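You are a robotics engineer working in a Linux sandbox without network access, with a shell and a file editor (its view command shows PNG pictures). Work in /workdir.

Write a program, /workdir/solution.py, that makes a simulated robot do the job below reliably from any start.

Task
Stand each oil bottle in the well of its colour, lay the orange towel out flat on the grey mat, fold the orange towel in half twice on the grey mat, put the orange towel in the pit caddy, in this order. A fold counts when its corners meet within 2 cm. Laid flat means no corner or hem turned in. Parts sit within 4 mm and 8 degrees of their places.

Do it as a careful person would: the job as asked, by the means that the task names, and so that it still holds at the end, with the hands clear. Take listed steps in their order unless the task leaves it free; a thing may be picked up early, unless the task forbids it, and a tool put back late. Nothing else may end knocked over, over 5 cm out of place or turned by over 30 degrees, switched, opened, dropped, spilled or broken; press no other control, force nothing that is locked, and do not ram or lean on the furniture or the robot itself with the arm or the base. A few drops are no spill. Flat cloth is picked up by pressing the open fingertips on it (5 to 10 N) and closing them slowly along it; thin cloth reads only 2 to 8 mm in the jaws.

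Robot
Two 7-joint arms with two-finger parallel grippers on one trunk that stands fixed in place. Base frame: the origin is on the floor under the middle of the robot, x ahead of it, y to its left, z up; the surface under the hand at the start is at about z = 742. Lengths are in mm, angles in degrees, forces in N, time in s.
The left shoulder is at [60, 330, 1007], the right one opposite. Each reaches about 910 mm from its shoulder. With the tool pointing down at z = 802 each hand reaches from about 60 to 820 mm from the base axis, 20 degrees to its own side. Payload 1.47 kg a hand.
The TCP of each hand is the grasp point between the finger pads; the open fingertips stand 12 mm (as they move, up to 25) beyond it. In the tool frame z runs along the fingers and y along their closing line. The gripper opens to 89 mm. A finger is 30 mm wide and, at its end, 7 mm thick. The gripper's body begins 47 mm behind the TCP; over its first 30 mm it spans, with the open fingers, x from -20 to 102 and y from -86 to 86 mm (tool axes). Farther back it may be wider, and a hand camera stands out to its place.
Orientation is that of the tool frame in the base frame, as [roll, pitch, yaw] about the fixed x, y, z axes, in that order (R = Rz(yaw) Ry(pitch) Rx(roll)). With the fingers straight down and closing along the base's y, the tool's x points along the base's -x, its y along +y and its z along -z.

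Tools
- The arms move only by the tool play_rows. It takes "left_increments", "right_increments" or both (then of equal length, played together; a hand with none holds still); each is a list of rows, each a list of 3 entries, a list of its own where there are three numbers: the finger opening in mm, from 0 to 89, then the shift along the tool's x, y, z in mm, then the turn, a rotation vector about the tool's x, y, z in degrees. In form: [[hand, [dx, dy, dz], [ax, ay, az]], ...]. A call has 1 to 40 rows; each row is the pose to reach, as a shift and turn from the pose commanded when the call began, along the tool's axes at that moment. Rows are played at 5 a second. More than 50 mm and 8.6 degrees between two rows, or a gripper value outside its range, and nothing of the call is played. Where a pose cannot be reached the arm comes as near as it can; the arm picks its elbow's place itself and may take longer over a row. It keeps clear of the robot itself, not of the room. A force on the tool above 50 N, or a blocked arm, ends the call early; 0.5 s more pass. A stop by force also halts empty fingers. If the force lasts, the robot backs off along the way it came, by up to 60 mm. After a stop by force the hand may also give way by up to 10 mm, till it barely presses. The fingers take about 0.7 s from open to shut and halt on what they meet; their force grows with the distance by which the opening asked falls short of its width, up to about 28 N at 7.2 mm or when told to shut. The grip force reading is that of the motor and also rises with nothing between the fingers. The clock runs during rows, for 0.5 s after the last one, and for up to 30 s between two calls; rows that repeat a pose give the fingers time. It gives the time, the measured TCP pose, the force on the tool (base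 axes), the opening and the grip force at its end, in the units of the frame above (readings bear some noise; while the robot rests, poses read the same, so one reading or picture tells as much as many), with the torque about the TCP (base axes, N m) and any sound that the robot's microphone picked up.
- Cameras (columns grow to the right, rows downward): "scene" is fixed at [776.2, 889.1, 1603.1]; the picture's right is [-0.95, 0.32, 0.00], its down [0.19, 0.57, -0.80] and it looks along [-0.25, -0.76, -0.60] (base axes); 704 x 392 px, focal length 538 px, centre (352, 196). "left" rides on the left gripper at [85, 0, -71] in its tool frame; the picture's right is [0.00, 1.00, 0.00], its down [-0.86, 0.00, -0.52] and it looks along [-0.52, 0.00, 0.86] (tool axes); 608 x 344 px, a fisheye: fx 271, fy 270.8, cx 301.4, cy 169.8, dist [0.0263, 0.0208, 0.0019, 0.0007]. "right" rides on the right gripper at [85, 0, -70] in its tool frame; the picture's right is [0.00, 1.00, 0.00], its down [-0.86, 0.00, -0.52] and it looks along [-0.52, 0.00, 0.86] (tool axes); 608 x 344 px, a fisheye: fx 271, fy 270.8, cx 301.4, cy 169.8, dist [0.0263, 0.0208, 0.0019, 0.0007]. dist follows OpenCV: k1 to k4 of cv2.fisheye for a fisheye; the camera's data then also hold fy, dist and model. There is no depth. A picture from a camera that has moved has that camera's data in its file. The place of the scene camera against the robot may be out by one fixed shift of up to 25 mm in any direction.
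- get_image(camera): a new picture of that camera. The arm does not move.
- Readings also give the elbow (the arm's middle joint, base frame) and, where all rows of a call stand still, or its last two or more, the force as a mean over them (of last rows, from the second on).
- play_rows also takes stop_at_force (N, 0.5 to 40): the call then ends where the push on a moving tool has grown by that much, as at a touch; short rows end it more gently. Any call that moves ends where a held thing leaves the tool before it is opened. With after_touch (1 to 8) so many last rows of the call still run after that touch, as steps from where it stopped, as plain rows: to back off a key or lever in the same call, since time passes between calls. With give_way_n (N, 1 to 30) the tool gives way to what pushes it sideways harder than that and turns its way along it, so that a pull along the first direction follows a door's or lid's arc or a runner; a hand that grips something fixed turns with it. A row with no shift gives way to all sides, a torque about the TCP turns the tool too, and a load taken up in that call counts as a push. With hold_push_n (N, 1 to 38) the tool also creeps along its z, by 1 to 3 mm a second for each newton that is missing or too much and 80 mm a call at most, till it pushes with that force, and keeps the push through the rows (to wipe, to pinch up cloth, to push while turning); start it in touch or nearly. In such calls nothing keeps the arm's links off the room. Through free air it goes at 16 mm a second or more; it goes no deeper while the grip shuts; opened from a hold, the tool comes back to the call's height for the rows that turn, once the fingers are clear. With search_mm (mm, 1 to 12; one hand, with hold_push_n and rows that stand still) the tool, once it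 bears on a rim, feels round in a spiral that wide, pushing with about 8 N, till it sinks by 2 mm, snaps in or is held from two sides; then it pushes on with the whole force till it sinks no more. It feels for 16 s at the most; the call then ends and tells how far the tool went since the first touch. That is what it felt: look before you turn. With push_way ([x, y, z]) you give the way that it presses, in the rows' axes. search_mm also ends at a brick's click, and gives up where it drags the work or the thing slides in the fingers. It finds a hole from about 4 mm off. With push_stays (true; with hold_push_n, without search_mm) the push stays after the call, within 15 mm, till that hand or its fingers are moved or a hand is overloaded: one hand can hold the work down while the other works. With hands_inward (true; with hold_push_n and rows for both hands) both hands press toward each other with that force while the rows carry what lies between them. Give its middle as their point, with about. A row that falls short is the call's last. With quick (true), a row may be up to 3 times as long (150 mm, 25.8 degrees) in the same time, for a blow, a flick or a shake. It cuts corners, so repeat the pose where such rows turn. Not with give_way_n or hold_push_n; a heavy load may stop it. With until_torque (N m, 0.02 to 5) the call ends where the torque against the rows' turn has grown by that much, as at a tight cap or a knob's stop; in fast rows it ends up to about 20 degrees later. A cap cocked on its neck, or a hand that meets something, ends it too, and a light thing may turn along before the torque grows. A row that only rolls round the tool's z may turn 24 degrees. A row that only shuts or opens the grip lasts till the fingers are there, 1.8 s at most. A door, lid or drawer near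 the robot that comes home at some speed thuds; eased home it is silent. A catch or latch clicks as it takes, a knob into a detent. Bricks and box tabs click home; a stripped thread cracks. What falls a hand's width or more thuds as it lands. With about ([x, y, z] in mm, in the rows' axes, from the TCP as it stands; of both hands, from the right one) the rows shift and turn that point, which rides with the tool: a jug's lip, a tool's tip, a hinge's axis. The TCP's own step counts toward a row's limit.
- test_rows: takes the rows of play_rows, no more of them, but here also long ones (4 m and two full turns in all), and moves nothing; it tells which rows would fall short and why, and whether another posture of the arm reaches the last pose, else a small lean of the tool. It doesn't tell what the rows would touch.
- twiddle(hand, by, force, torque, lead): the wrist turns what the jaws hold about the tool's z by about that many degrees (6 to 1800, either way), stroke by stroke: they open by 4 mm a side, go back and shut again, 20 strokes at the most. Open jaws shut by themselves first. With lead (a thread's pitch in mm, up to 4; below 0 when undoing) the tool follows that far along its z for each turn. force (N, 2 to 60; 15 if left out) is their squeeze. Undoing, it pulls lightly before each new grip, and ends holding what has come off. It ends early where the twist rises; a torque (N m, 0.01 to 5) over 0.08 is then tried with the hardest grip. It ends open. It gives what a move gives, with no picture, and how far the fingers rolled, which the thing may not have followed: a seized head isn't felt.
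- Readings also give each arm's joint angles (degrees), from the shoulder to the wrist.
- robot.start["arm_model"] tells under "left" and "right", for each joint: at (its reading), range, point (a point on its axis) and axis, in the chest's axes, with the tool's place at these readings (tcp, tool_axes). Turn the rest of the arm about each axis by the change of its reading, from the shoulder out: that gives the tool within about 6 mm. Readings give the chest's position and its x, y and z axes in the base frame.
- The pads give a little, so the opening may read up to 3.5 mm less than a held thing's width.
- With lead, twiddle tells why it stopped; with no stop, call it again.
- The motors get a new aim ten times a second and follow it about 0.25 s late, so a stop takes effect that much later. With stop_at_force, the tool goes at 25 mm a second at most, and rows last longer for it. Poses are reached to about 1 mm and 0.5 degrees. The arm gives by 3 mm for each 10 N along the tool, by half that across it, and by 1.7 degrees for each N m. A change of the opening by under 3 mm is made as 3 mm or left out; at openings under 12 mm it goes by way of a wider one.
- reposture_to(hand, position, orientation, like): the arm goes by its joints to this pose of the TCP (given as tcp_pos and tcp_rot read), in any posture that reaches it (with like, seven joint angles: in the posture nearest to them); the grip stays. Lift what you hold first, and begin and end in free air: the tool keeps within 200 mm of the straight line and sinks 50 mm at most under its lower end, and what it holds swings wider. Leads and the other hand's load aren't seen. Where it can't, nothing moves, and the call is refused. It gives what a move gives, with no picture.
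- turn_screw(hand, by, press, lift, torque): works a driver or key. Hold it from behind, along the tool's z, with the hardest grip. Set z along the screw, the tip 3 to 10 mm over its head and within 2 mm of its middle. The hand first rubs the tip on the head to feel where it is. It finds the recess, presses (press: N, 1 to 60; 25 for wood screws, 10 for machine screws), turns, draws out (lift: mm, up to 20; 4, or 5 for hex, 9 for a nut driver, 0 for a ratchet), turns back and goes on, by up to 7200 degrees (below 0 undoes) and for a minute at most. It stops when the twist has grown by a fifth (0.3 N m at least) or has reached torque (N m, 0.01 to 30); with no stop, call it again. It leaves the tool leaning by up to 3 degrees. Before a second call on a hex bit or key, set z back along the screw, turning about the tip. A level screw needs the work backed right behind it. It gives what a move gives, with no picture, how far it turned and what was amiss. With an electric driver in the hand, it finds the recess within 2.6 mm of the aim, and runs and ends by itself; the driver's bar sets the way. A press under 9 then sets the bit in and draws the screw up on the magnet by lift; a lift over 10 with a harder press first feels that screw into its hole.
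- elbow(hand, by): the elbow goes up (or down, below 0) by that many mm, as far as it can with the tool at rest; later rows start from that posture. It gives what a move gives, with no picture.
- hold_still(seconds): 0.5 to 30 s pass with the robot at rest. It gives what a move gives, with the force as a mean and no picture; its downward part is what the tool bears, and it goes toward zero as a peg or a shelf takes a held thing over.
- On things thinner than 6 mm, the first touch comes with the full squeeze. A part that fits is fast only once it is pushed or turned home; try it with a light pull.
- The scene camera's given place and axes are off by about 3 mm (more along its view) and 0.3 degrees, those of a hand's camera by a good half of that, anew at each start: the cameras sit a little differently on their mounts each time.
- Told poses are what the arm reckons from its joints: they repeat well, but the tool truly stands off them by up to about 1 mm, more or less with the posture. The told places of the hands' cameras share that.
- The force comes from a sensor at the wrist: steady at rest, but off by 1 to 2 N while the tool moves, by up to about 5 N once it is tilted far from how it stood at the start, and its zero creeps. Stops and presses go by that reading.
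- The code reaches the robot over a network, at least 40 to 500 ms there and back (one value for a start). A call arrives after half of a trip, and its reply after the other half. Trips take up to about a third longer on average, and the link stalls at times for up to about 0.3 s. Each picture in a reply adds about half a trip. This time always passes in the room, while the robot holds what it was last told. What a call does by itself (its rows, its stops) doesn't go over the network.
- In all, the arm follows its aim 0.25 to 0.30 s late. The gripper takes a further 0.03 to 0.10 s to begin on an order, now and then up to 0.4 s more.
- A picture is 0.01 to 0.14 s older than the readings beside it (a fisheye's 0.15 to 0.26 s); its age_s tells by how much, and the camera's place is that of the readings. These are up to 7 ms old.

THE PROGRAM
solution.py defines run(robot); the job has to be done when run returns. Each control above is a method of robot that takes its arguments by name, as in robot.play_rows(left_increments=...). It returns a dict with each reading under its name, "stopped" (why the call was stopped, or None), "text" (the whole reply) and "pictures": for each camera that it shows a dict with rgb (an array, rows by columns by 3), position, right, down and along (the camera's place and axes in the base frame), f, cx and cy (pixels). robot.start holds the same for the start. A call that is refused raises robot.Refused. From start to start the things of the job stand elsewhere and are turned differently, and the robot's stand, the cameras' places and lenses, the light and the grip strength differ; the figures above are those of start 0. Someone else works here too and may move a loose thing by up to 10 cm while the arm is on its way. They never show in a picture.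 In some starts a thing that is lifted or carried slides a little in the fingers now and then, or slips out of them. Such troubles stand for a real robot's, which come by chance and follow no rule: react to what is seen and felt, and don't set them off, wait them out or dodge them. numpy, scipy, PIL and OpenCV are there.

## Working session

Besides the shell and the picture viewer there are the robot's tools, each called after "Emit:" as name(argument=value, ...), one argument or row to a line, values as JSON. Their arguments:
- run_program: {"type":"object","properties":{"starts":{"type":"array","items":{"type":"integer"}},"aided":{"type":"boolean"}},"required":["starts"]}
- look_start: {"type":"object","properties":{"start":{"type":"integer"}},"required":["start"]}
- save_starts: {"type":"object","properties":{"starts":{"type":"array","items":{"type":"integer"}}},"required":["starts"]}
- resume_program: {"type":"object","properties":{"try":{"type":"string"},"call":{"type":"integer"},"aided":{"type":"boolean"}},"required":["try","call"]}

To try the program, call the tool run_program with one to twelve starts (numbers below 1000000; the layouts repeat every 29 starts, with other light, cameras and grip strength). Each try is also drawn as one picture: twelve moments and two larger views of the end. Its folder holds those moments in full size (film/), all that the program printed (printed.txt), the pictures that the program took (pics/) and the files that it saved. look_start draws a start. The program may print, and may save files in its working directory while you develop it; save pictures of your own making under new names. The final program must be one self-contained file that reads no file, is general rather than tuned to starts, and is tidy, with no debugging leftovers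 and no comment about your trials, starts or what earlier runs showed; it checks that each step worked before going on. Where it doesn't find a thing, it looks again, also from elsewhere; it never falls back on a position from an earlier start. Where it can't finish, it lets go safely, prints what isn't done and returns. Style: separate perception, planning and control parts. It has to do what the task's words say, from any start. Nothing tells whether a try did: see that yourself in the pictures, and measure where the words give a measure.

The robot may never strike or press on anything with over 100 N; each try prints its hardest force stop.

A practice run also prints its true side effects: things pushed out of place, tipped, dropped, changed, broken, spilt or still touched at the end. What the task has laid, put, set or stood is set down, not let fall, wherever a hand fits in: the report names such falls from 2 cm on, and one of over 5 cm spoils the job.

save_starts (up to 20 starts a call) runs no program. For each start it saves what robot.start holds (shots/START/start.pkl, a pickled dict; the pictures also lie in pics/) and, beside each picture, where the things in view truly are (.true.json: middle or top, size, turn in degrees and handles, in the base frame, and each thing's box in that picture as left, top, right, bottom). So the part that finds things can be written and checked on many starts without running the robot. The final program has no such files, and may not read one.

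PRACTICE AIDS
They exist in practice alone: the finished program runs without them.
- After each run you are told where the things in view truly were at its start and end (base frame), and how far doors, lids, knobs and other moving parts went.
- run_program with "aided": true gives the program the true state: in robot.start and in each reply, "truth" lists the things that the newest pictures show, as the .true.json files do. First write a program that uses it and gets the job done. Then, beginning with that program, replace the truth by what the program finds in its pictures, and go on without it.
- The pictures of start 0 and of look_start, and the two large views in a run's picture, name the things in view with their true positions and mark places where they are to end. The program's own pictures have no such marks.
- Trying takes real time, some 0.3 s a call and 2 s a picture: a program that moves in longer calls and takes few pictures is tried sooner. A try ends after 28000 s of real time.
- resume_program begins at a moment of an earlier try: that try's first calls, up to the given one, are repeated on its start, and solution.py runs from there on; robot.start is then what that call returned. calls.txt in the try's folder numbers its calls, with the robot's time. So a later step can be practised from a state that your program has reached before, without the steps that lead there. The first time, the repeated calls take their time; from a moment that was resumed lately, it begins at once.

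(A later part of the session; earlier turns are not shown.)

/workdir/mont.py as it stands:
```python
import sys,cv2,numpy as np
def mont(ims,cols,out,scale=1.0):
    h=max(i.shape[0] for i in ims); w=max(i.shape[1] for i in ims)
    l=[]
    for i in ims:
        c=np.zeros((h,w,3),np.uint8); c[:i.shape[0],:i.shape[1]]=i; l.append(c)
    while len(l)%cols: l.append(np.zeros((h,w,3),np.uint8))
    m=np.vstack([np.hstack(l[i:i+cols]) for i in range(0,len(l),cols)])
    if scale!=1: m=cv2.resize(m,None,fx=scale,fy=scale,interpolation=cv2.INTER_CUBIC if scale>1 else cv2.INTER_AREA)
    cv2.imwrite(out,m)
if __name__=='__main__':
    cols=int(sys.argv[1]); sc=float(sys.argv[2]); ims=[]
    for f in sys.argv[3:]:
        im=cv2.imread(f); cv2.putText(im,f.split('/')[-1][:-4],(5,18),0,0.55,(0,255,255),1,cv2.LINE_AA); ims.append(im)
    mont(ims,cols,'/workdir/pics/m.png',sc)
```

Emit:
run_program(
  starts=[1,3,9,11,12,14,20,26],
  aided=true,
)

```text
start 1: the program ran to its end; ended at 219 s after 104 calls; force stops 0; side effects: none; picture: runs/040_start1/film.png
truly, at the start (base frame, mm): pit caddy middle [631.0, 4.0, 761.0], turned -166.0 degrees; green capped oil middle [564.0, 41.0, 793.0], turned -166.0 degrees; yellow capped oil middle [673.0, 68.0, 792.0], turned -166.0 degrees; red capped oil middle [603.0, -1.0, 793.0], turned -166.0 degrees; blue capped oil middle [618.0, 55.0, 792.0], turned -166.0 degrees; purple capped oil middle [658.0, 13.0, 793.0], turned -166.0 degrees; orange towel middle [323.0, 154.0, 762.0], its own corners [[334.0, 143.0, 743.0], [412.0, 199.0, 751.0], [356.0, 238.0, 776.0], [361.0, 19.0, 743.0]], 25% lying open; grey mat top [465.0, -255.0, 741.0], turned 90.0 degrees; pit caddy top [636.0, -16.0, 745.0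], turned 14.0 degrees; red tape gun middle [624.0, 302.0, 769.0], turned 10.0 degrees; brown spares carton right bottom flap middle [499.0, 465.0, 744.0], turned to -0.0 degrees (shut 90.0, open 0.0); brown spares carton back bottom flap middle [495.0, 495.0, 751.0], turned to 0.0 degrees (shut 90.0, open 0.0); brown spares carton right wall middle [582.0, 465.0, 744.0], turned to 2.0 degrees (shut 90.0, open 0.0); brown spares carton back wall middle [582.0, 495.0, 751.0], turned to 178.0 degrees (shut 90.0, open 0.0)
truly, at the end (base frame, mm): pit caddy middle [631.0, 4.0, 761.0], turned -166.0 degrees; green capped oil middle [564.0, 41.0, 793.0], turned -166.0 degrees; yellow capped oil middle [673.0, 68.0, 792.0], turned -166.0 degrees; red capped oil middle [603.0, -1.0, 793.0], turned -166.0 degrees; blue capped oil middle [618.0, 55.0, 792.0], turned -166.0 degrees; purple capped oil middle [658.0, 13.0, 793.0], turned -166.0 degrees; orange towel middle [365.0, -222.0, 752.0], its own corners [[444.0, -315.0, 745.0], [434.0, -61.0, 747.0], [442.0, -313.0, 760.0], [453.0, -312.0, 750.0]], 40% lying open; grey mat top [465.0, -255.0, 741.0], turned 90.0 degrees; pit caddy top [636.0, -16.0, 745.0], turned 14.0 degrees; brown spares carton right bottom flap middle [499.0, 465.0, 744.0], turned to -0.0 degrees (shut 90.0, open 0.0); brown spares carton back bottom flap middle [495.0, 495.0, 751.0], turned to 0.0 degrees (shut 90.0, open 0.0); brown spares carton right wall middle [582.0, 465.0, 744.0], turned to 2.0 degrees (shut 90.0, open 0.0); brown spares carton back wall middle [582.0, 495.0, 751.0], turned to 178.0 degrees (shut 90.0, open 0.0); red tape gun middle [624.0, 302.0, 769.0], turned 10.0 degrees; brown spares carton right top flap middle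 [664.0, 465.0, 744.0], turned to -0.0 degrees (shut 90.0, open 0.0); brown spares carton back top flap middle [668.0, 495.0, 751.0], turned to 0.0 degrees (shut 90.0, open 0.0)
truly, parts that move: brown spares carton right bottom flap turns from 90 (shut) to 0 (open) degrees: -0 at the start, -0 to -0 on the way, -0 at the end; brown spares carton back bottom flap turns from 90 (shut) to 0 (open) degrees: 0 at the start, 0 to 0 on the way, 0 at the end; brown spares carton right wall turns from 90 (shut) to 0 (open) degrees: 2 at the start, 2 to 2 on the way, 2 at the end; brown spares carton back wall turns from 90 (shut) to 0 (open) degrees: 178 at the start, 178 to 178 on the way, 178 at the end; brown spares carton back top flap turns from 90 (shut) to 0 (open) degrees: 0 at the start, 0 to 0 on the way, 0 at the end; brown spares carton front bottom flap turns from 90 (shut) to 0 (open) degrees: 0 at the start, 0 to 0 on the way, 0 at the end; brown spares carton right top flap turns from 90 (shut) to 0 (open) degrees: -0 at the start, -0 to -0 on the way, -0 at the end
[4] 0.25 xh3h(9,7) 220; [5] 0.48 2h3h(6,7) 184; [6] 0.72 1h0h(6,4)H 185; [7] 1.00 FLAT
flat [7] box 380x261 1.00 sides [375, 372, 245, 264] near 244 err [1.7, 3.0]
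(4,4)F1 0.0 [8] box 196x265 0.53 sides [196, 191, 264, 264] L [-14.0, 0.0, -5.0] R [-9.0, -2.0, -4.0]
(7)F2 [9] box 196x255 0.41 sides [177, 214, 183, 273] 2: [-9.0, -3.0, -5.0] 3: [-19.0, 251.0, -3.0] 4: [-11.0, -1.0, 10.0] max 254

start 3: the program ran to its end; ended at 189 s after 85 calls; force stops 0; side effects: none; picture: runs/040_start3/film.png
truly, at the start (base frame, mm): pit caddy middle [639.0, 53.0, 760.0], turned -87.0 degrees; green capped oil middle [590.0, -5.0, 791.0], turned -87.0 degrees; yellow capped oil middle [584.0, 106.0, 791.0], turned -87.0 degrees; red capped oil middle [639.0, 25.0, 791.0], turned -87.0 degrees; blue capped oil middle [587.0, 51.0, 791.0], turned -87.0 degrees; purple capped oil middle [636.0, 81.0, 791.0], turned -87.0 degrees; orange towel middle [344.0, 18.0, 761.0], its own corners [[342.0, -12.0, 743.0], [445.0, 57.0, 749.0], [400.0, 90.0, 757.0], [358.0, -112.0, 766.0]], 28% lying open; grey mat top [515.0, -305.0, 741.0], turned 90.0 degrees; pit caddy top [659.0, 54.0, 744.0], turned 93.0 degrees; red tape gun middle [674.0, 252.0, 769.0], turned 10.0 degrees; brown spares carton right bottom flap middle [549.0, 415.0, 744.0], turned to -0.0 degrees (shut 90.0, open 0.0); brown spares carton back bottom flap middle [545.0, 445.0, 751.0], turned to 0.0 degrees (shut 90.0, open 0.0); brown spares carton right wall middle [632.0, 415.0, 744.0], turned to 2.0 degrees (shut 90.0, open 0.0); brown spares carton back wall middle [632.0, 445.0, 751.0], turned to 178.0 degrees (shut 90.0, open 0.0); brown spares carton back top flap middle [718.0, 445.0, 751.0], turned to 0.0 degrees (shut 90.0, open 0.0); brown spares carton front bottom flap middle [545.0, 585.0, 742.0], turned to 0.0 degrees (shut 90.0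, open 0.0)
truly, at the end (base frame, mm): pit caddy middle [639.0, 53.0, 760.0], turned -87.0 degrees; green capped oil middle [590.0, -5.0, 791.0], turned -87.0 degrees; yellow capped oil middle [584.0, 106.0, 791.0], turned -87.0 degrees; red capped oil middle [639.0, 25.0, 791.0], turned -87.0 degrees; blue capped oil middle [587.0, 51.0, 791.0], turned -87.0 degrees; purple capped oil middle [636.0, 81.0, 791.0], turned -87.0 degrees; orange towel middle [417.0, -290.0, 756.0], its own corners [[494.0, -358.0, 746.0], [499.0, -337.0, 764.0], [495.0, -365.0, 758.0], [510.0, -356.0, 747.0]], 27% lying open; grey mat top [515.0, -305.0, 741.0], turned 90.0 degrees; pit caddy top [659.0, 54.0, 744.0], turned 93.0 degrees; brown spares carton back bottom flap middle [545.0, 445.0, 751.0], turned to 0.0 degrees (shut 90.0, open 0.0); brown spares carton right bottom flap middle [549.0, 415.0, 744.0], turned to -0.0 degrees (shut 90.0, open 0.0); brown spares carton back wall middle [632.0, 445.0, 751.0], turned to 178.0 degrees (shut 90.0, open 0.0); brown spares carton right wall middle [632.0, 415.0, 744.0], turned to 2.0 degrees (shut 90.0, open 0.0); red tape gun middle [674.0, 252.0, 769.0], turned 10.0 degrees; brown spares carton front bottom flap middle [545.0, 585.0, 742.0], turned to 0.0 degrees (shut 90.0, open 0.0); brown spares carton back top flap middle [718.0, 445.0, 751.0], turned to 0.0 degrees (shut 90.0, open 0.0)
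truly, parts that move: brown spares carton right bottom flap turns from 90 (shut) to 0 (open) degrees: -0 at the start, -0 to -0 on the way, -0 at the end; brown spares carton back bottom flap turns from 90 (shut) to 0 (open) degrees: 0 at the start, 0 to 0 on the way, 0 at the end; brown spares carton right wall turns from 90 (shut) to 0 (open) degrees: 2 at the start, 2 to 2 on the way, 2 at the end; brown spares carton back wall turns from 90 (shut) to 0 (open) degrees: 178 at the start, 178 to 178 on the way, 178 at the end; brown spares carton back top flap turns from 90 (shut) to 0 (open) degrees: 0 at the start, 0 to 0 on the way, 0 at the end; brown spares carton front bottom flap turns from 90 (shut) to 0 (open) degrees: 0 at the start, 0 to 0 on the way, 0 at the end
[4] 0.26 xh3(8,8) 207; [5] 0.47 1h0h(6,4)H 192; [6] 0.97 FLAT
flat [6] box 370x260 0.97 sides [359, 366, 254, 259] near 240 err [4.2, 1.2]
(6,6)F1 0.0 [7] box 194x265 0.52 sides [192, 189, 261, 260] L [-7.0, 0.0, -4.0] R [-17.0, -2.0, 0.0]
(9)F2 [8] box 196x132 0.25 sides [189, 197, 115, 135] 2: [-16.0, -2.0, -1.0] 3: [-11.0, 19.0, 17.0] 4: [-15.0, -9.0, 11.0] max 29

start 9: the program ran to its end; ended at 226 s after 104 calls; force stops 0; side effects: none; picture: runs/040_start9/film.png
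truly, at the start (base frame, mm): pit caddy middle [708.0, 249.0, 760.0], turned -87.0 degrees; green capped oil middle [658.0, 191.0, 791.0], turned -87.0 degrees; yellow capped oil middle [653.0, 303.0, 791.0], turned -87.0 degrees; red capped oil middle [707.0, 221.0, 791.0], turned -87.0 degrees; blue capped oil middle [656.0, 247.0, 791.0], turned -87.0 degrees; purple capped oil middle [704.0, 277.0, 791.0], turned -87.0 degrees; orange towel middle [366.0, 283.0, 760.0], its own corners [[375.0, 234.0, 743.0], [443.0, 348.0, 747.0], [383.0, 374.0, 758.0], [446.0, 166.0, 744.0]], 28% lying open; grey mat top [565.0, -105.0, 741.0], turned 90.0 degrees; pit caddy top [728.0, 250.0, 744.0], turned 93.0 degrees; brown spares carton right bottom flap middle [600.0, 615.0, 744.0], turned to -0.0 degrees (shut 90.0, open 0.0); brown spares carton back bottom flap middle [596.0, 645.0, 751.0], turned to 0.0 degrees (shut 90.0, open 0.0); red tape gun middle [724.0, 452.0, 769.0], turned 10.0 degrees; brown spares carton right wall middle [682.0, 615.0, 744.0], turned to 2.0 degrees (shut 90.0, open 0.0); brown spares carton back wall middle [682.0, 645.0, 751.0], turned to 178.0 degrees (shut 90.0, open 0.0); brown spares carton front bottom flap middle [596.0, 785.0, 742.0], turned to 0.0 degrees (shut 90.0, open 0.0); brown spares carton back top flap middle [768.0, 645.0, 751.0], turned to 0.0 degrees (shut 90.0, open 0.0)
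truly, at the end (base frame, mm): pit caddy middle [708.0, 249.0, 760.0], turned -87.0 degrees; green capped oil middle [658.0, 191.0, 791.0], turned -87.0 degrees; yellow capped oil middle [653.0, 303.0, 791.0], turned -87.0 degrees; red capped oil middle [707.0, 221.0, 791.0], turned -87.0 degrees; blue capped oil middle [656.0, 247.0, 791.0], turned -87.0 degrees; purple capped oil middle [704.0, 277.0, 791.0], turned -87.0 degrees; orange towel middle [458.0, -71.0, 752.0], its own corners [[551.0, -163.0, 752.0], [538.0, -166.0, 757.0], [537.0, 88.0, 747.0], [523.0, -168.0, 744.0]], 41% lying open; grey mat top [565.0, -105.0, 741.0], turned 90.0 degrees; pit caddy top [728.0, 250.0, 744.0], turned 93.0 degrees; red tape gun middle [724.0, 452.0, 769.0], turned 10.0 degrees; brown spares carton right bottom flap middle [600.0, 615.0, 744.0], turned to -0.0 degrees (shut 90.0, open 0.0); folded club t-shirt middle [445.0, -455.0, 771.0], turned -89.0 degrees; folded club t-shirt middle [455.0, -451.0, 750.0], turned -91.0 degrees; brown spares carton back bottom flap middle [596.0, 645.0, 751.0], turned to 0.0 degrees (shut 90.0, open 0.0); brown spares carton right wall middle [682.0, 615.0, 744.0], turned to 2.0 degrees (shut 90.0, open 0.0); brown spares carton back wall middle [682.0, 645.0, 751.0], turned to 178.0 degrees (shut 90.0, open 0.0)
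truly, parts that move: brown spares carton right bottom flap turns from 90 (shut) to 0 (open) degrees: -0 at the start, -0 to -0 on the way, -0 at the end; brown spares carton back bottom flap turns from 90 (shut) to 0 (open) degrees: 0 at the start, 0 to 0 on the way, 0 at the end; brown spares carton right wall turns from 90 (shut) to 0 (open) degrees: 2 at the start, 2 to 2 on the way, 2 at the end; brown spares carton back wall turns from 90 (shut) to 0 (open) degrees: 178 at the start, 178 to 178 on the way, 178 at the end; brown spares carton front bottom flap turns from 90 (shut) to 0 (open) degrees: 0 at the start, 0 to 0 on the way, 0 at the end; brown spares carton back top flap turns from 90 (shut) to 0 (open) degrees: 0 at the start, 0 to 0 on the way, 0 at the end; brown spares carton right top flap turns from 90 (shut) to 0 (open) degrees: -0 at the start, -0 to -0 on the way, -0 at the end
[4] 0.27 13(8,6) 389; [5] 0.42 10h(7,4) 168; [6] 0.75 2h3h(4,4)H 182; [7] 0.97 FLAT
flat [7] box 371x259 0.97 sides [360, 371, 250, 262] near 248 err [1.2, 6.0]
(4,4)F1 -2.6 [8] box 197x264 0.53 sides [191, 193, 258, 265] L [-15.0, -5.0, -4.0] R [-29.0, -6.0, -9.0]
(8)F2 [9] box 197x257 0.40 sides [143, 223, 197, 266] 2: [-28.0, -5.0, -8.0] 3: [-14.0, 251.0, -5.0] 4: [-13.0, -3.0, 5.0] max 256

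start 11: the program ran to its end; ended at 261 s after 125 calls; force stops 0; side effects: none; picture: runs/040_start11/film.png
truly, at the start (base frame, mm): pit caddy middle [742.0, 153.0, 760.0], turned -91.0 degrees; green capped oil middle [689.0, 98.0, 791.0], turned -91.0 degrees; yellow capped oil middle [691.0, 210.0, 791.0], turned -91.0 degrees; red capped oil middle [740.0, 125.0, 791.0], turned -91.0 degrees; blue capped oil middle [690.0, 154.0, 791.0], turned -91.0 degrees; purple capped oil middle [741.0, 181.0, 791.0], turned -91.0 degrees; orange towel middle [460.0, 227.0, 763.0], its own corners [[470.0, 221.0, 743.0], [546.0, 291.0, 763.0], [486.0, 316.0, 791.0], [509.0, 102.0, 743.0]], 26% lying open; grey mat top [615.0, -205.0, 741.0], turned 90.0 degrees; pit caddy top [762.0, 152.0, 744.0], turned 89.0 degrees; brown spares carton right bottom flap middle [650.0, 515.0, 744.0], turned to -0.0 degrees (shut 90.0, open 0.0); brown spares carton back bottom flap middle [646.0, 545.0, 751.0], turned to 0.0 degrees (shut 90.0, open 0.0)
truly, at the end (base frame, mm): pit caddy middle [742.0, 153.0, 760.0], turned -91.0 degrees; green capped oil middle [689.0, 98.0, 791.0], turned -91.0 degrees; yellow capped oil middle [691.0, 210.0, 791.0], turned -91.0 degrees; red capped oil middle [740.0, 125.0, 791.0], turned -91.0 degrees; blue capped oil middle [690.0, 154.0, 791.0], turned -91.0 degrees; purple capped oil middle [741.0, 181.0, 791.0], turned -91.0 degrees; orange towel middle [522.0, -167.0, 752.0], its own corners [[608.0, -259.0, 760.0], [597.0, -259.0, 765.0], [601.0, -10.0, 744.0], [600.0, -264.0, 746.0]], 42% lying open; grey mat top [615.0, -205.0, 741.0], turned 90.0 degrees; pit caddy top [762.0, 152.0, 744.0],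 turned 89.0 degrees; brown spares carton right bottom flap middle [650.0, 515.0, 744.0], turned to -0.0 degrees (shut 90.0, open 0.0); brown spares carton back bottom flap middle [646.0, 545.0, 751.0], turned to 0.0 degrees (shut 90.0, open 0.0); folded club t-shirt middle [495.0, -555.0, 771.0], turned -89.0 degrees; brown spares carton right wall middle [732.0, 515.0, 744.0], turned to 2.0 degrees (shut 90.0, open 0.0); folded club t-shirt middle [505.0, -551.0, 750.0], turned -91.0 degrees; brown spares carton back wall middle [732.0, 545.0, 751.0], turned to 178.0 degrees (shut 90.0, open 0.0); red tape gun middle [774.0, 352.0, 769.0], turned 10.0 degrees
truly, parts that move: brown spares carton right bottom flap turns from 90 (shut) to 0 (open) degrees: -0 at the start, -0 to -0 on the way, -0 at the end; brown spares carton back bottom flap turns from 90 (shut) to 0 (open) degrees: 0 at the start, 0 to 0 on the way, 0 at the end; brown spares carton right wall turns from 90 (shut) to 0 (open) degrees: 2 at the start, 2 to 2 on the way, 2 at the end; brown spares carton back wall turns from 90 (shut) to 0 (open) degrees: 178 at the start, 178 to 178 on the way, 178 at the end
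[4] 0.26 xh3(9,8) 227; [5] 0.55 10h(4,4) 203; [6] 0.83 2h3h(5,4)H 191; [7] 0.96 2h3h(4,6)H 190; [8] 0.98 FLAT
flat [8] box 378x258 0.98 sides [366, 377, 247, 260] near 245 err [3.4, 4.9]
(4,4)F1 0.0 [9] box 193x262 0.52 sides [190, 190, 261, 261] L [-9.0, -5.0, -6.0] R [-9.0, -4.0, -15.0]
(7)F2 [10] box 194x252 0.41 sides [167, 214, 194, 268] 2: [-8.0, -5.0, -14.0] 3: [-7.0, 249.0, -16.0] 4: [-11.0, 0.0, 5.0] max 254

start 12: the program ran to its end; ended at 192 s after 85 calls; force stops 0; side effects: none; picture: runs/040_start12/film.png
truly, at the start (base frame, mm): pit caddy middle [643.0, -43.0, 761.0], turned -139.0 degrees; green capped oil middle [567.0, -40.0, 793.0], turned -139.0 degrees; yellow capped oil middle [651.0, 34.0, 792.0], turned -139.0 degrees; red capped oil middle [621.0, -59.0, 793.0], turned -139.0 degrees; blue capped oil middle [609.0, -3.0, 792.0], turned -139.0 degrees; purple capped oil middle [663.0, -22.0, 793.0], turned -139.0 degrees; orange towel middle [338.0, 22.0, 760.0], its own corners [[349.0, 4.0, 743.0], [429.0, 90.0, 749.0], [346.0, 116.0, 756.0], [374.0, -113.0, 744.0]], 28% lying open; grey mat top [515.0, -305.0, 741.0], turned 90.0 degrees; pit caddy top [656.0, -58.0, 745.0], turned 41.0 degrees
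truly, at the end (base frame, mm): pit caddy middle [643.0, -43.0, 761.0], turned -139.0 degrees; green capped oil middle [567.0, -40.0, 793.0], turned -139.0 degrees; yellow capped oil middle [651.0, 34.0, 792.0], turned -139.0 degrees; red capped oil middle [621.0, -59.0, 793.0], turned -139.0 degrees; blue capped oil middle [609.0, -3.0, 792.0], turned -139.0 degrees; purple capped oil middle [663.0, -22.0, 793.0], turned -139.0 degrees; orange towel middle [416.0, -293.0, 755.0], its own corners [[499.0, -360.0, 749.0], [412.0, -238.0, 777.0], [503.0, -358.0, 764.0], [510.0, -354.0, 755.0]], 27% lying open; grey mat top [515.0, -305.0, 741.0], turned 90.0 degrees; pit caddy top [656.0, -58.0, 745.0], turned 41.0 degrees; brown spares carton back bottom flap middle [545.0, 445.0, 751.0], turned to 0.0 degrees (shut 90.0, open 0.0); brown spares carton right bottom flap middle [549.0, 415.0, 744.0], turned to -0.0 degrees (shut 90.0, open 0.0); brown spares carton back wall middle [632.0, 445.0, 751.0], turned to 178.0 degrees (shut 90.0, open 0.0); brown spares carton right wall middle [632.0, 415.0, 744.0], turned to 2.0 degrees (shut 90.0, open 0.0); red tape gun middle [674.0, 252.0, 769.0], turned 10.0 degrees; brown spares carton front bottom flap middle [545.0, 585.0, 742.0], turned to 0.0 degrees (shut 90.0, open 0.0); brown spares carton back top flap middle [718.0, 445.0, 751.0], turned to 0.0 degrees (shut 90.0, open 0.0)
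truly, parts that move: brown spares carton back bottom flap turns from 90 (shut) to 0 (open) degrees: 0 at the start, 0 to 0 on the way, 0 at the end; brown spares carton right bottom flap turns from 90 (shut) to 0 (open) degrees: -0 at the start, -0 to -0 on the way, -0 at the end; brown spares carton back wall turns from 90 (shut) to 0 (open) degrees: 178 at the start, 178 to 178 on the way, 178 at the end; brown spares carton right wall turns from 90 (shut) to 0 (open) degrees: 2 at the start, 2 to 2 on the way, 2 at the end; brown spares carton front bottom flap turns from 90 (shut) to 0 (open) degrees: 0 at the start, 0 to 0 on the way, 0 at the end; brown spares carton back top flap turns from 90 (shut) to 0 (open) degrees: 0 at the start, 0 to 0 on the way, 0 at the end
[4] 0.27 xh3h(6,10) 196; [5] 0.62 1h0h(6,6)H 192; [6] 1.01 FLAT
flat [6] box 381x260 1.01 sides [375, 378, 249, 263] near 245 err [1.7, 0.2]
(4,4)F1 0.0 [7] box 197x267 0.53 sides [189, 197, 263, 267] L [-5.0, -5.0, -6.0] R [-11.0, -5.0, -6.0]
(8)F2 [8] box 200x137 0.25 sides [179, 212, 117, 140] 2: [-11.0, -6.0, -6.0] 3: [-98.0, 116.0, 22.0] 4: [-7.0, -4.0, 9.0] max 153

start 14: the program ran to its end; ended at 312 s after 123 calls; force stops 0; side effects: none; picture: runs/040_start14/film.png
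truly, at the start (base frame, mm): pit caddy middle [647.0, 188.0, 761.0], turned 9.0 degrees; green capped oil middle [710.0, 145.0, 793.0], turned 9.0 degrees; yellow capped oil middle [600.0, 128.0, 793.0], turned 9.0 degrees; red capped oil middle [675.0, 190.0, 793.0], turned 9.0 degrees; blue capped oil middle [655.0, 136.0, 793.0], turned 9.0 degrees; purple capped oil middle [619.0, 181.0, 793.0], turned 9.0 degrees; orange towel middle [390.0, 329.0, 763.0], its own corners [[399.0, 315.0, 743.0], [466.0, 399.0, 754.0], [402.0, 430.0, 783.0], [462.0, 247.0, 743.0]], 26% lying open; grey mat top [565.0, -105.0, 741.0], turned 90.0 degrees; pit caddy top [644.0, 207.0, 745.0], turned -171.0 degrees
truly, at the end (base frame, mm): pit caddy middle [647.0, 188.0, 761.0], turned 9.0 degrees; green capped oil middle [710.0, 145.0, 793.0], turned 9.0 degrees; yellow capped oil middle [600.0, 128.0, 793.0], turned 9.0 degrees; red capped oil middle [675.0, 190.0, 793.0], turned 9.0 degrees; blue capped oil middle [655.0, 136.0, 793.0], turned 9.0 degrees; purple capped oil middle [619.0, 181.0, 793.0], turned 9.0 degrees; orange towel middle [465.0, -151.0, 752.0], its own corners [[541.0, -241.0, 747.0], [536.0, 13.0, 751.0], [540.0, -248.0, 759.0], [554.0, -242.0, 744.0]], 40% lying open; grey mat top [565.0, -105.0, 741.0], turned 90.0 degrees; pit caddy top [644.0, 207.0, 745.0], turned -171.0 degrees; folded club t-shirt middle [445.0, -455.0, 771.0], turned -89.0 degrees; folded club t-shirt middle [455.0, -450.0, 750.0], turned -91.0 degrees; red tape gun middle [724.0, 452.0, 769.0], turned 10.0 degrees; brown spares carton right bottom flap middle [599.0, 615.0, 744.0], turned to -0.0 degrees (shut 90.0, open 0.0); brown spares carton back bottom flap middle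 [595.0, 645.0, 751.0], turned to 0.0 degrees (shut 90.0, open 0.0); brown spares carton right wall middle [682.0, 615.0, 744.0], turned to 2.0 degrees (shut 90.0, open 0.0); brown spares carton back wall middle [682.0, 645.0, 751.0], turned to 178.0 degrees (shut 90.0, open 0.0)
truly, parts that move: brown spares carton right bottom flap turns from 90 (shut) to 0 (open) degrees: -0 at the start, -0 to -0 on the way, -0 at the end; brown spares carton back bottom flap turns from 90 (shut) to 0 (open) degrees: 0 at the start, 0 to 0 on the way, 0 at the end; brown spares carton right wall turns from 90 (shut) to 0 (open) degrees: 2 at the start, 2 to 2 on the way, 2 at the end; brown spares carton back wall turns from 90 (shut) to 0 (open) degrees: 178 at the start, 178 to 178 on the way, 178 at the end; brown spares carton front bottom flap turns from 90 (shut) to 0 (open) degrees: 0 at the start, 0 to 0 on the way, 0 at the end; brown spares carton right top flap turns from 90 (shut) to 0 (open) degrees: -0 at the start, -0 to -0 on the way, -0 at the end
[4] 0.25 23(8,4) 184; [5] 0.35 2h3(9,6) 228; [6] 0.72 23h(7,7) 200; [7] 0.65 1h0h(4,5)H 193; [8] 1.01 FLAT
flat [8] box 382x261 1.01 sides [379, 378, 248, 263] near 243 err [3.9, -2.1]
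(6,5)F1 -2.6 [9] box 196x264 0.52 sides [189, 195, 259, 265] L [-14.0, 1.0, 0.0] R [-14.0, 1.0, 3.0]
(8)F2 [10] box 196x266 0.41 sides [160, 213, 188, 277] 2: [-13.0, 1.0, 3.0] 3: [-18.0, 255.0, 7.0] 4: [-14.0, -6.0, 15.0] max 261

start 20: the program ran to its end; ended at 251 s after 116 calls; force stops 0; side effects: none; picture: runs/040_start20/film.png
truly, at the start (base frame, mm): pit caddy middle [588.0, 262.0, 760.0], turned -90.0 degrees; green capped oil middle [536.0, 206.0, 791.0], turned -90.0 degrees; yellow capped oil middle [536.0, 318.0, 791.0], turned -90.0 degrees; red capped oil middle [586.0, 234.0, 791.0], turned -90.0 degrees; blue capped oil middle [536.0, 262.0, 791.0], turned -90.0 degrees; purple capped oil middle [586.0, 290.0, 791.0], turned -90.0 degrees; orange towel middle [258.0, 333.0, 761.0], its own corners [[263.0, 304.0, 743.0], [362.0, 354.0, 746.0], [317.0, 398.0, 755.0], [260.0, 205.0, 771.0]], 29% lying open; grey mat top [465.0, -105.0, 741.0], turned 90.0 degrees; pit caddy top [608.0, 262.0, 744.0], turned 90.0 degrees; brown spares carton right bottom flap middle [500.0, 615.0, 744.0], turned to -0.0 degrees (shut 90.0, open 0.0); brown spares carton back bottom flap middle [496.0, 645.0, 751.0], turned to 0.0 degrees (shut 90.0, open 0.0); red tape gun middle [624.0, 452.0, 769.0], turned 10.0 degrees; brown spares carton right wall middle [582.0, 615.0, 744.0], turned to 2.0 degrees (shut 90.0, open 0.0); brown spares carton back wall middle [582.0, 645.0, 751.0], turned to 178.0 degrees (shut 90.0, open 0.0)
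truly, at the end (base frame, mm): pit caddy middle [588.0, 262.0, 760.0], turned -90.0 degrees; green capped oil middle [536.0, 206.0, 791.0], turned -90.0 degrees; yellow capped oil middle [536.0, 318.0, 791.0], turned -90.0 degrees; red capped oil middle [586.0, 234.0, 791.0], turned -90.0 degrees; blue capped oil middle [536.0, 262.0, 791.0], turned -90.0 degrees; purple capped oil middle [586.0, 290.0, 791.0], turned -90.0 degrees; orange towel middle [357.0, -98.0, 754.0], its own corners [[436.0, -147.0, 744.0], [414.0, -166.0, 761.0], [454.0, -169.0, 755.0], [454.0, -167.0, 744.0]], 29% lying open; grey mat top [465.0, -105.0, 741.0], turned 90.0 degrees; pit caddy top [608.0, 262.0, 744.0], turned 90.0 degrees; red tape gun middle [624.0, 452.0, 769.0], turned 10.0 degrees; brown spares carton right bottom flap middle [500.0, 615.0, 744.0], turned to -0.0 degrees (shut 90.0, open 0.0); brown spares carton right wall middle [582.0, 615.0, 744.0], turned to 2.0 degrees (shut 90.0, open 0.0); brown spares carton back bottom flap middle [496.0, 645.0, 751.0], turned to 0.0 degrees (shut 90.0, open 0.0); brown spares carton back wall middle [582.0, 645.0, 751.0], turned to 178.0 degrees (shut 90.0, open 0.0); folded club t-shirt middle [345.0, -455.0, 771.0], turned -89.0 degrees; folded club t-shirt middle [355.0, -451.0, 750.0], turned -91.0 degrees
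truly, parts that move: brown spares carton right bottom flap turns from 90 (shut) to 0 (open) degrees: -0 at the start, -0 to -0 on the way, -0 at the end; brown spares carton back bottom flap turns from 90 (shut) to 0 (open) degrees: 0 at the start, 0 to 0 on the way, 0 at the end; brown spares carton right wall turns from 90 (shut) to 0 (open) degrees: 2 at the start, 2 to 2 on the way, 2 at the end; brown spares carton back wall turns from 90 (shut) to 0 (open) degrees: 178 at the start, 178 to 178 on the way, 178 at the end; brown spares carton back top flap turns from 90 (shut) to 0 (open) degrees: 0 at the start, 0 to 0 on the way, 0 at the end; brown spares carton right top flap turns from 90 (shut) to 0 (open) degrees: -0 at the start, -0 to -0 on the way, -0 at the end
[5] 0.28 x3(11,4) 215; [6] 0.27 2h3h missed; [7] 0.29 2h3(4,8) 186; [8] 0.71 1h0h(4,4)H 191; [9] 1.01 FLAT
flat [9] box 384x261 1.01 sides [377, 380, 247, 262] near 245 err [-2.5, -1.2]
(5,4)F1 -2.6 [10] box 208x280 0.57 sides [211, 191, 266, 277] L [-44.0, 20.0, 7.0] R [-16.0, 20.0, 1.0]
(7)F2 [11] box 215x114 0.24 sides [210, 215, 117, 100] 2: [-18.0, 20.0, 0.0] 3: [-40.0, 1.0, 17.0] 4: [0.0, -2.0, 11.0] max 43

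start 26: the program ran to its end; ended at 290 s after 125 calls; force stops 0; side effects: none; picture: runs/040_start26/film.png
truly, at the start (base frame, mm): pit caddy middle [671.0, 30.0, 761.0], turned -21.0 degrees; green capped oil middle [705.0, -38.0, 793.0], turned -21.0 degrees; yellow capped oil middle [601.0, 2.0, 793.0], turned -21.0 degrees; red capped oil middle [697.0, 19.0, 793.0], turned -21.0 degrees; blue capped oil middle [653.0, -18.0, 793.0], turned -21.0 degrees; purple capped oil middle [644.0, 38.0, 793.0], turned -21.0 degrees; orange towel middle [379.0, 120.0, 761.0], its own corners [[393.0, 127.0, 743.0], [472.0, 178.0, 758.0], [411.0, 195.0, 755.0], [423.0, -12.0, 743.0]], 28% lying open; grey mat top [565.0, -255.0, 741.0], turned 90.0 degrees; pit caddy top [678.0, 49.0, 745.0], turned 159.0 degrees; brown spares carton right bottom flap middle [599.0, 465.0, 744.0], turned to -0.0 degrees (shut 90.0, open 0.0); red tape gun middle [724.0, 302.0, 769.0], turned 10.0 degrees; brown spares carton back bottom flap middle [595.0, 495.0, 751.0], turned to 0.0 degrees (shut 90.0, open 0.0)
truly, at the end (base frame, mm): pit caddy middle [671.0, 30.0, 761.0], turned -21.0 degrees; green capped oil middle [705.0, -38.0, 793.0], turned -21.0 degrees; yellow capped oil middle [601.0, 2.0, 793.0], turned -21.0 degrees; red capped oil middle [697.0, 19.0, 793.0], turned -21.0 degrees; blue capped oil middle [653.0, -18.0, 793.0], turned -21.0 degrees; purple capped oil middle [644.0, 38.0, 793.0], turned -21.0 degrees; orange towel middle [461.0, -298.0, 754.0], its own corners [[544.0, -362.0, 746.0], [547.0, -342.0, 763.0], [547.0, -366.0, 761.0], [556.0, -362.0, 752.0]], 27% lying open; grey mat top [565.0, -255.0, 741.0],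 turned 90.0 degrees; pit caddy top [678.0, 49.0, 745.0], turned 159.0 degrees; brown spares carton right bottom flap middle [599.0, 465.0, 744.0], turned to -0.0 degrees (shut 90.0, open 0.0); brown spares carton back bottom flap middle [595.0, 495.0, 751.0], turned to 0.0 degrees (shut 90.0, open 0.0); folded club t-shirt middle [445.0, -605.0, 771.0], turned -89.0 degrees; folded club t-shirt middle [455.0, -600.0, 750.0], turned -91.0 degrees; brown spares carton right wall middle [682.0, 465.0, 744.0], turned to 2.0 degrees (shut 90.0, open 0.0); brown spares carton back wall middle [682.0, 495.0, 751.0], turned to 178.0 degrees (shut 90.0, open 0.0); red tape gun middle [724.0, 302.0, 769.0], turned 10.0 degrees
truly, parts that move: brown spares carton right bottom flap turns from 90 (shut) to 0 (open) degrees: -0 at the start, -0 to -0 on the way, -0 at the end; brown spares carton back bottom flap turns from 90 (shut) to 0 (open) degrees: 0 at the start, 0 to 0 on the way, 0 at the end; brown spares carton right wall turns from 90 (shut) to 0 (open) degrees: 2 at the start, 2 to 2 on the way, 2 at the end; brown spares carton back wall turns from 90 (shut) to 0 (open) degrees: 178 at the start, 178 to 178 on the way, 178 at the end; brown spares carton front bottom flap turns from 90 (shut) to 0 (open) degrees: 0 at the start, 0 to 0 on the way, 0 at the end; brown spares carton back top flap turns from 90 (shut) to 0 (open) degrees: 0 at the start, 0 to 0 on the way, 0 at the end; brown spares carton right top flap turns from 90 (shut) to 0 (open) degrees: -0 at the start, -0 to -0 on the way, -0 at the end
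[4] 0.27 x3h(11,8) 208; [5] 0.33 1h3(18,24) 251; [6] 0.57 1h0h(4,6)H 180; [7] 0.98 1h0h(4,6)H 176; [8] 0.98 FLAT
flat [8] box 377x259 0.98 sides [368, 372, 248, 259] near 246 err [1.2, 1.8]
(7,6)F1 0.0 [9] box 196x264 0.53 sides [189, 195, 262, 262] L [-8.0, -1.0, -5.0] R [-12.0, 0.0, -7.0]
(13)F2 [10] box 195x129 0.25 sides [190, 195, 120, 130] 2: [-12.0, 0.0, -6.0] 3: [-9.0, 20.0, 11.0] 4: [-9.0, -4.0, 9.0] max 26
```

```bash
cd /workdir && python3 dev/show.py 6 runs/040_start1/v_0[789]* runs/040_start3/v_0[678]* runs/040_start9/v_0[789]* runs/040_start12/v_0[678]* runs/040_start20/v_09* runs/040_start20/v_1* runs/040_start26/v_0[89]* runs/040_start26/v_10* 2>&1 | tail -3
```

```text
(no output)
```

View /workdir/pics/m.png

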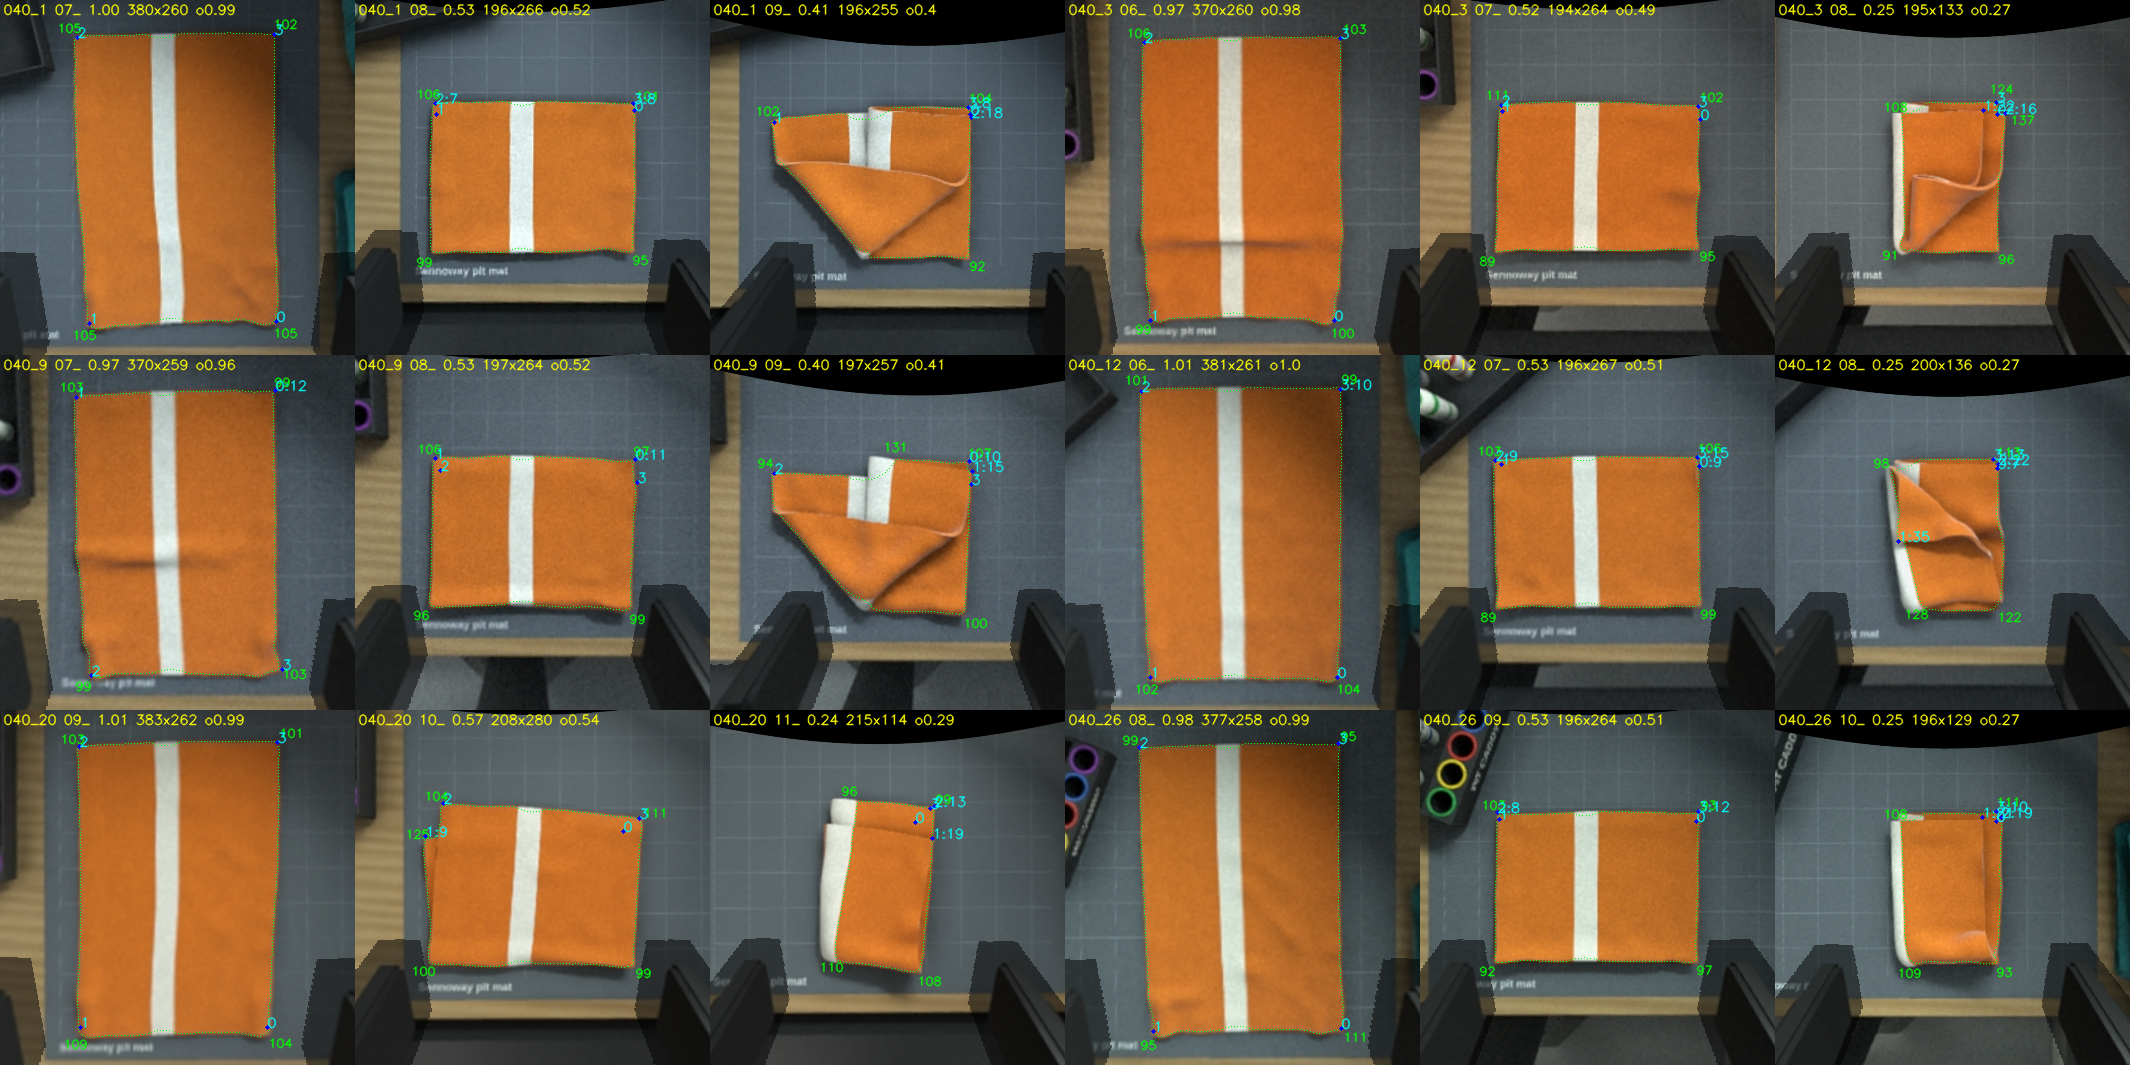

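```bash
cd /workdir && ls dev; cat dev/e1[3-5].py; for r in 016 017 018 019; do for d in runs/${r}_*; do echo == $d; tail -c 900 $d/printed.txt; done; done
```

```text
chk_b.py
chk_t.py
ctl0.py
ctl1.py
data.py
dry.py
e1.py
e10.py
e11.py
e12.py
e13.py
e14.py
e15.py
e16.py
e17.py
e2.py
e20.py
e21.py
e3.py
e30.py
e31.py
e32.py
e33.py
e34.py
e35.py
e36.py
e4.py
e40.py
e5.py
e6.py
e7.py
e8.py
e9.py
heaps.py
hook.py
lay.py
pl.py
room.py
seq.py
show.py
tab.py
tint.py
tips.py
vp.py
def run(robot):
    b=Bot(robot)
    b.pic('right','flat')
    c=b.corners()[:,:2]; o=np.argsort(c[:,0])
    near=c[o[:2]].mean(0); far=c[o[2:]].mean(0)
    flip(b,'right',far,near,zend=782)
    b.move(right=view('right',near+[90,0],330))
    b.pic('right','laid')
def run(robot):
    b=Bot(robot)
    b.pic('right')
    c=b.corners()[:,:2]
    u=unit(c[1]+c[2]-c[0]-c[3]); v=np.array([u[1],-u[0]])
    dst=(c[1]+c[2])/2-v*70; src=(c[0]+c[3])/2-v*70
    flip(b,'right',src,dst,force=9,short=4,inset=25,lean=50)
    b.move(right=view('right',dst-u*60,280))
    b.pic('right','laid')
def run(robot):
    b=Bot(robot)
    b.pic('right')
    p=np.array([475,-215.]); yaw=-90
    pinch2(b,{'right':(p,yaw,(0,0))},opening=76,force=10,rows=8,hover=805)
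    b.pic('right','grip')
    b.move(right=P(p,900,yaw,0),step=15)
    b.last=robot.hold_still(seconds=1)
    b.pic('scene','hang'); b.pic('right'); print(grips(b))
    q=p+[40,-100]
    b.move(right=P(q,900,yaw,0),step=25)
    b.move(right=P(q,785,yaw,0),step=10)
    b.pic('scene','down')
    b.move(right=b.pose('right')._replace(grip=70),rows=5)
    b.move(right=P(q,880,yaw,70),step=15)
    b.move(right=view('right',q,280))
    b.pic('right','laid')
== runs/016_start0
pinch 131.6 [([498.2, -270.5, 773.5], [-1.2, 0.2, 10.2])] [(88.8, 0.0), (9.5, 27.3)]
  towel grip [[560.0, -385.0, 749.0], [561.0, -176.0, 747.0], [571.0, -173.0, 753.0], [567.0, -381.0, 753.0]] 0.44 782.0
  towel hang [[586.0, -223.0, 796.0], [545.0, -196.0, 794.0], [569.0, -182.0, 803.0], [562.0, -237.0, 787.0]] 0.14 912.0
  towel laid [[570.0, -285.0, 746.0], [539.0, -246.0, 752.0], [565.0, -246.0, 754.0], [558.0, -280.0, 744.0]] 0.23 794.0
[(88.8, 0.1), (8.8, 26.8)]
  towel laid [[569.0, -284.0, 745.0], [538.0, -246.0, 746.0], [579.0, -254.0, 746.0], [558.0, -279.0, 744.0]] 0.24 786.0
== runs/017_start0
pinch 131.2 [([481.8, -375.1, 774.2], [-0.3, 0.5, 9.9])] [(88.8, 0.0), (10.5, 26.3)]
  towel grip [[542.0, -415.0, 747.0], [559.0, -168.0, 746.0], [569.0, -164.0, 752.0], [548.0, -416.0, 751.0]] 0.47 768.0
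  towel hang [[539.0, -317.0, 837.0], [559.0, -168.0, 746.0], [569.0, -164.0, 752.0], [544.0, -320.0, 842.0]] 0.3 855.0
  towel laid [[547.0, -212.0, 794.0], [559.0, -167.0, 746.0], [569.0, -164.0, 752.0], [552.0, -209.0, 798.0]] 0.23 817.0
[(88.8, 0.1), (8.0, 20.6)]
  towel laid [[558.0, -144.0, 762.0], [560.0, -168.0, 744.0], [569.0, -164.0, 750.0], [557.0, -124.0, 754.0]] 0.29 773.0
== runs/018_start0
  towel flat [[353.0, -416.0, 744.0], [349.0, -176.0, 745.0], [722.0, -157.0, 745.0], [722.0, -414.0, 747.0]] 1.0 756.0
pinch 93.7 [([679.8, -286.1, 770.5], [2.7, 0.0, 7.5])] [(88.8, 0.0), (7.5, 4.1)]
  towel grip [[359.0, -417.0, 744.0], [353.0, -174.0, 744.0], [727.0, -168.0, 744.0], [726.0, -404.0, 744.0]] 0.95 759.0
  towel hang [[359.0, -417.0, 744.0], [353.0, -174.0, 744.0], [502.0, -202.0, 784.0], [586.0, -317.0, 780.0]] 0.57 870.0
  towel laid [[359.0, -417.0, 744.0], [353.0, -174.0, 744.0], [443.0, -206.0, 750.0], [484.0, -309.0, 758.0]] 0.49 790.0
[(88.8, 0.0), (4.5, 27.8)]
  towel laid [[357.0, -420.0, 744.0], [353.0, -172.0, 745.0], [442.0, -206.0, 750.0], [481.0, -309.0, 758.0]] 0.49 789.0
== runs/019_start0
pinch 130.8 [([486.2, -362.0, 774.6], [-0.1, -3.5, 10.2])] [(88.8, 0.0), (10.8, 26.3)]
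  towel grip [[538.0, -404.0, 750.0], [556.0, -157.0, 746.0], [566.0, -153.0, 752.0], [543.0, -403.0, 755.0]] 0.47 766.0
  towel hang [[542.0, -313.0, 808.0], [556.0, -157.0, 746.0], [566.0, -153.0, 752.0], [547.0, -314.0, 815.0]] 0.33 831.0
  towel laid [[550.0, -232.0, 781.0], [557.0, -157.0, 746.0], [566.0, -153.0, 752.0], [554.0, -227.0, 789.0]] 0.24 811.0
[(88.8, 0.1), (8.5, 19.3)]
  towel laid [[554.0, -152.0, 762.0], [557.0, -156.0, 745.0], [567.0, -152.0, 750.0], [555.0, -135.0, 753.0]] 0.27 776.0
```

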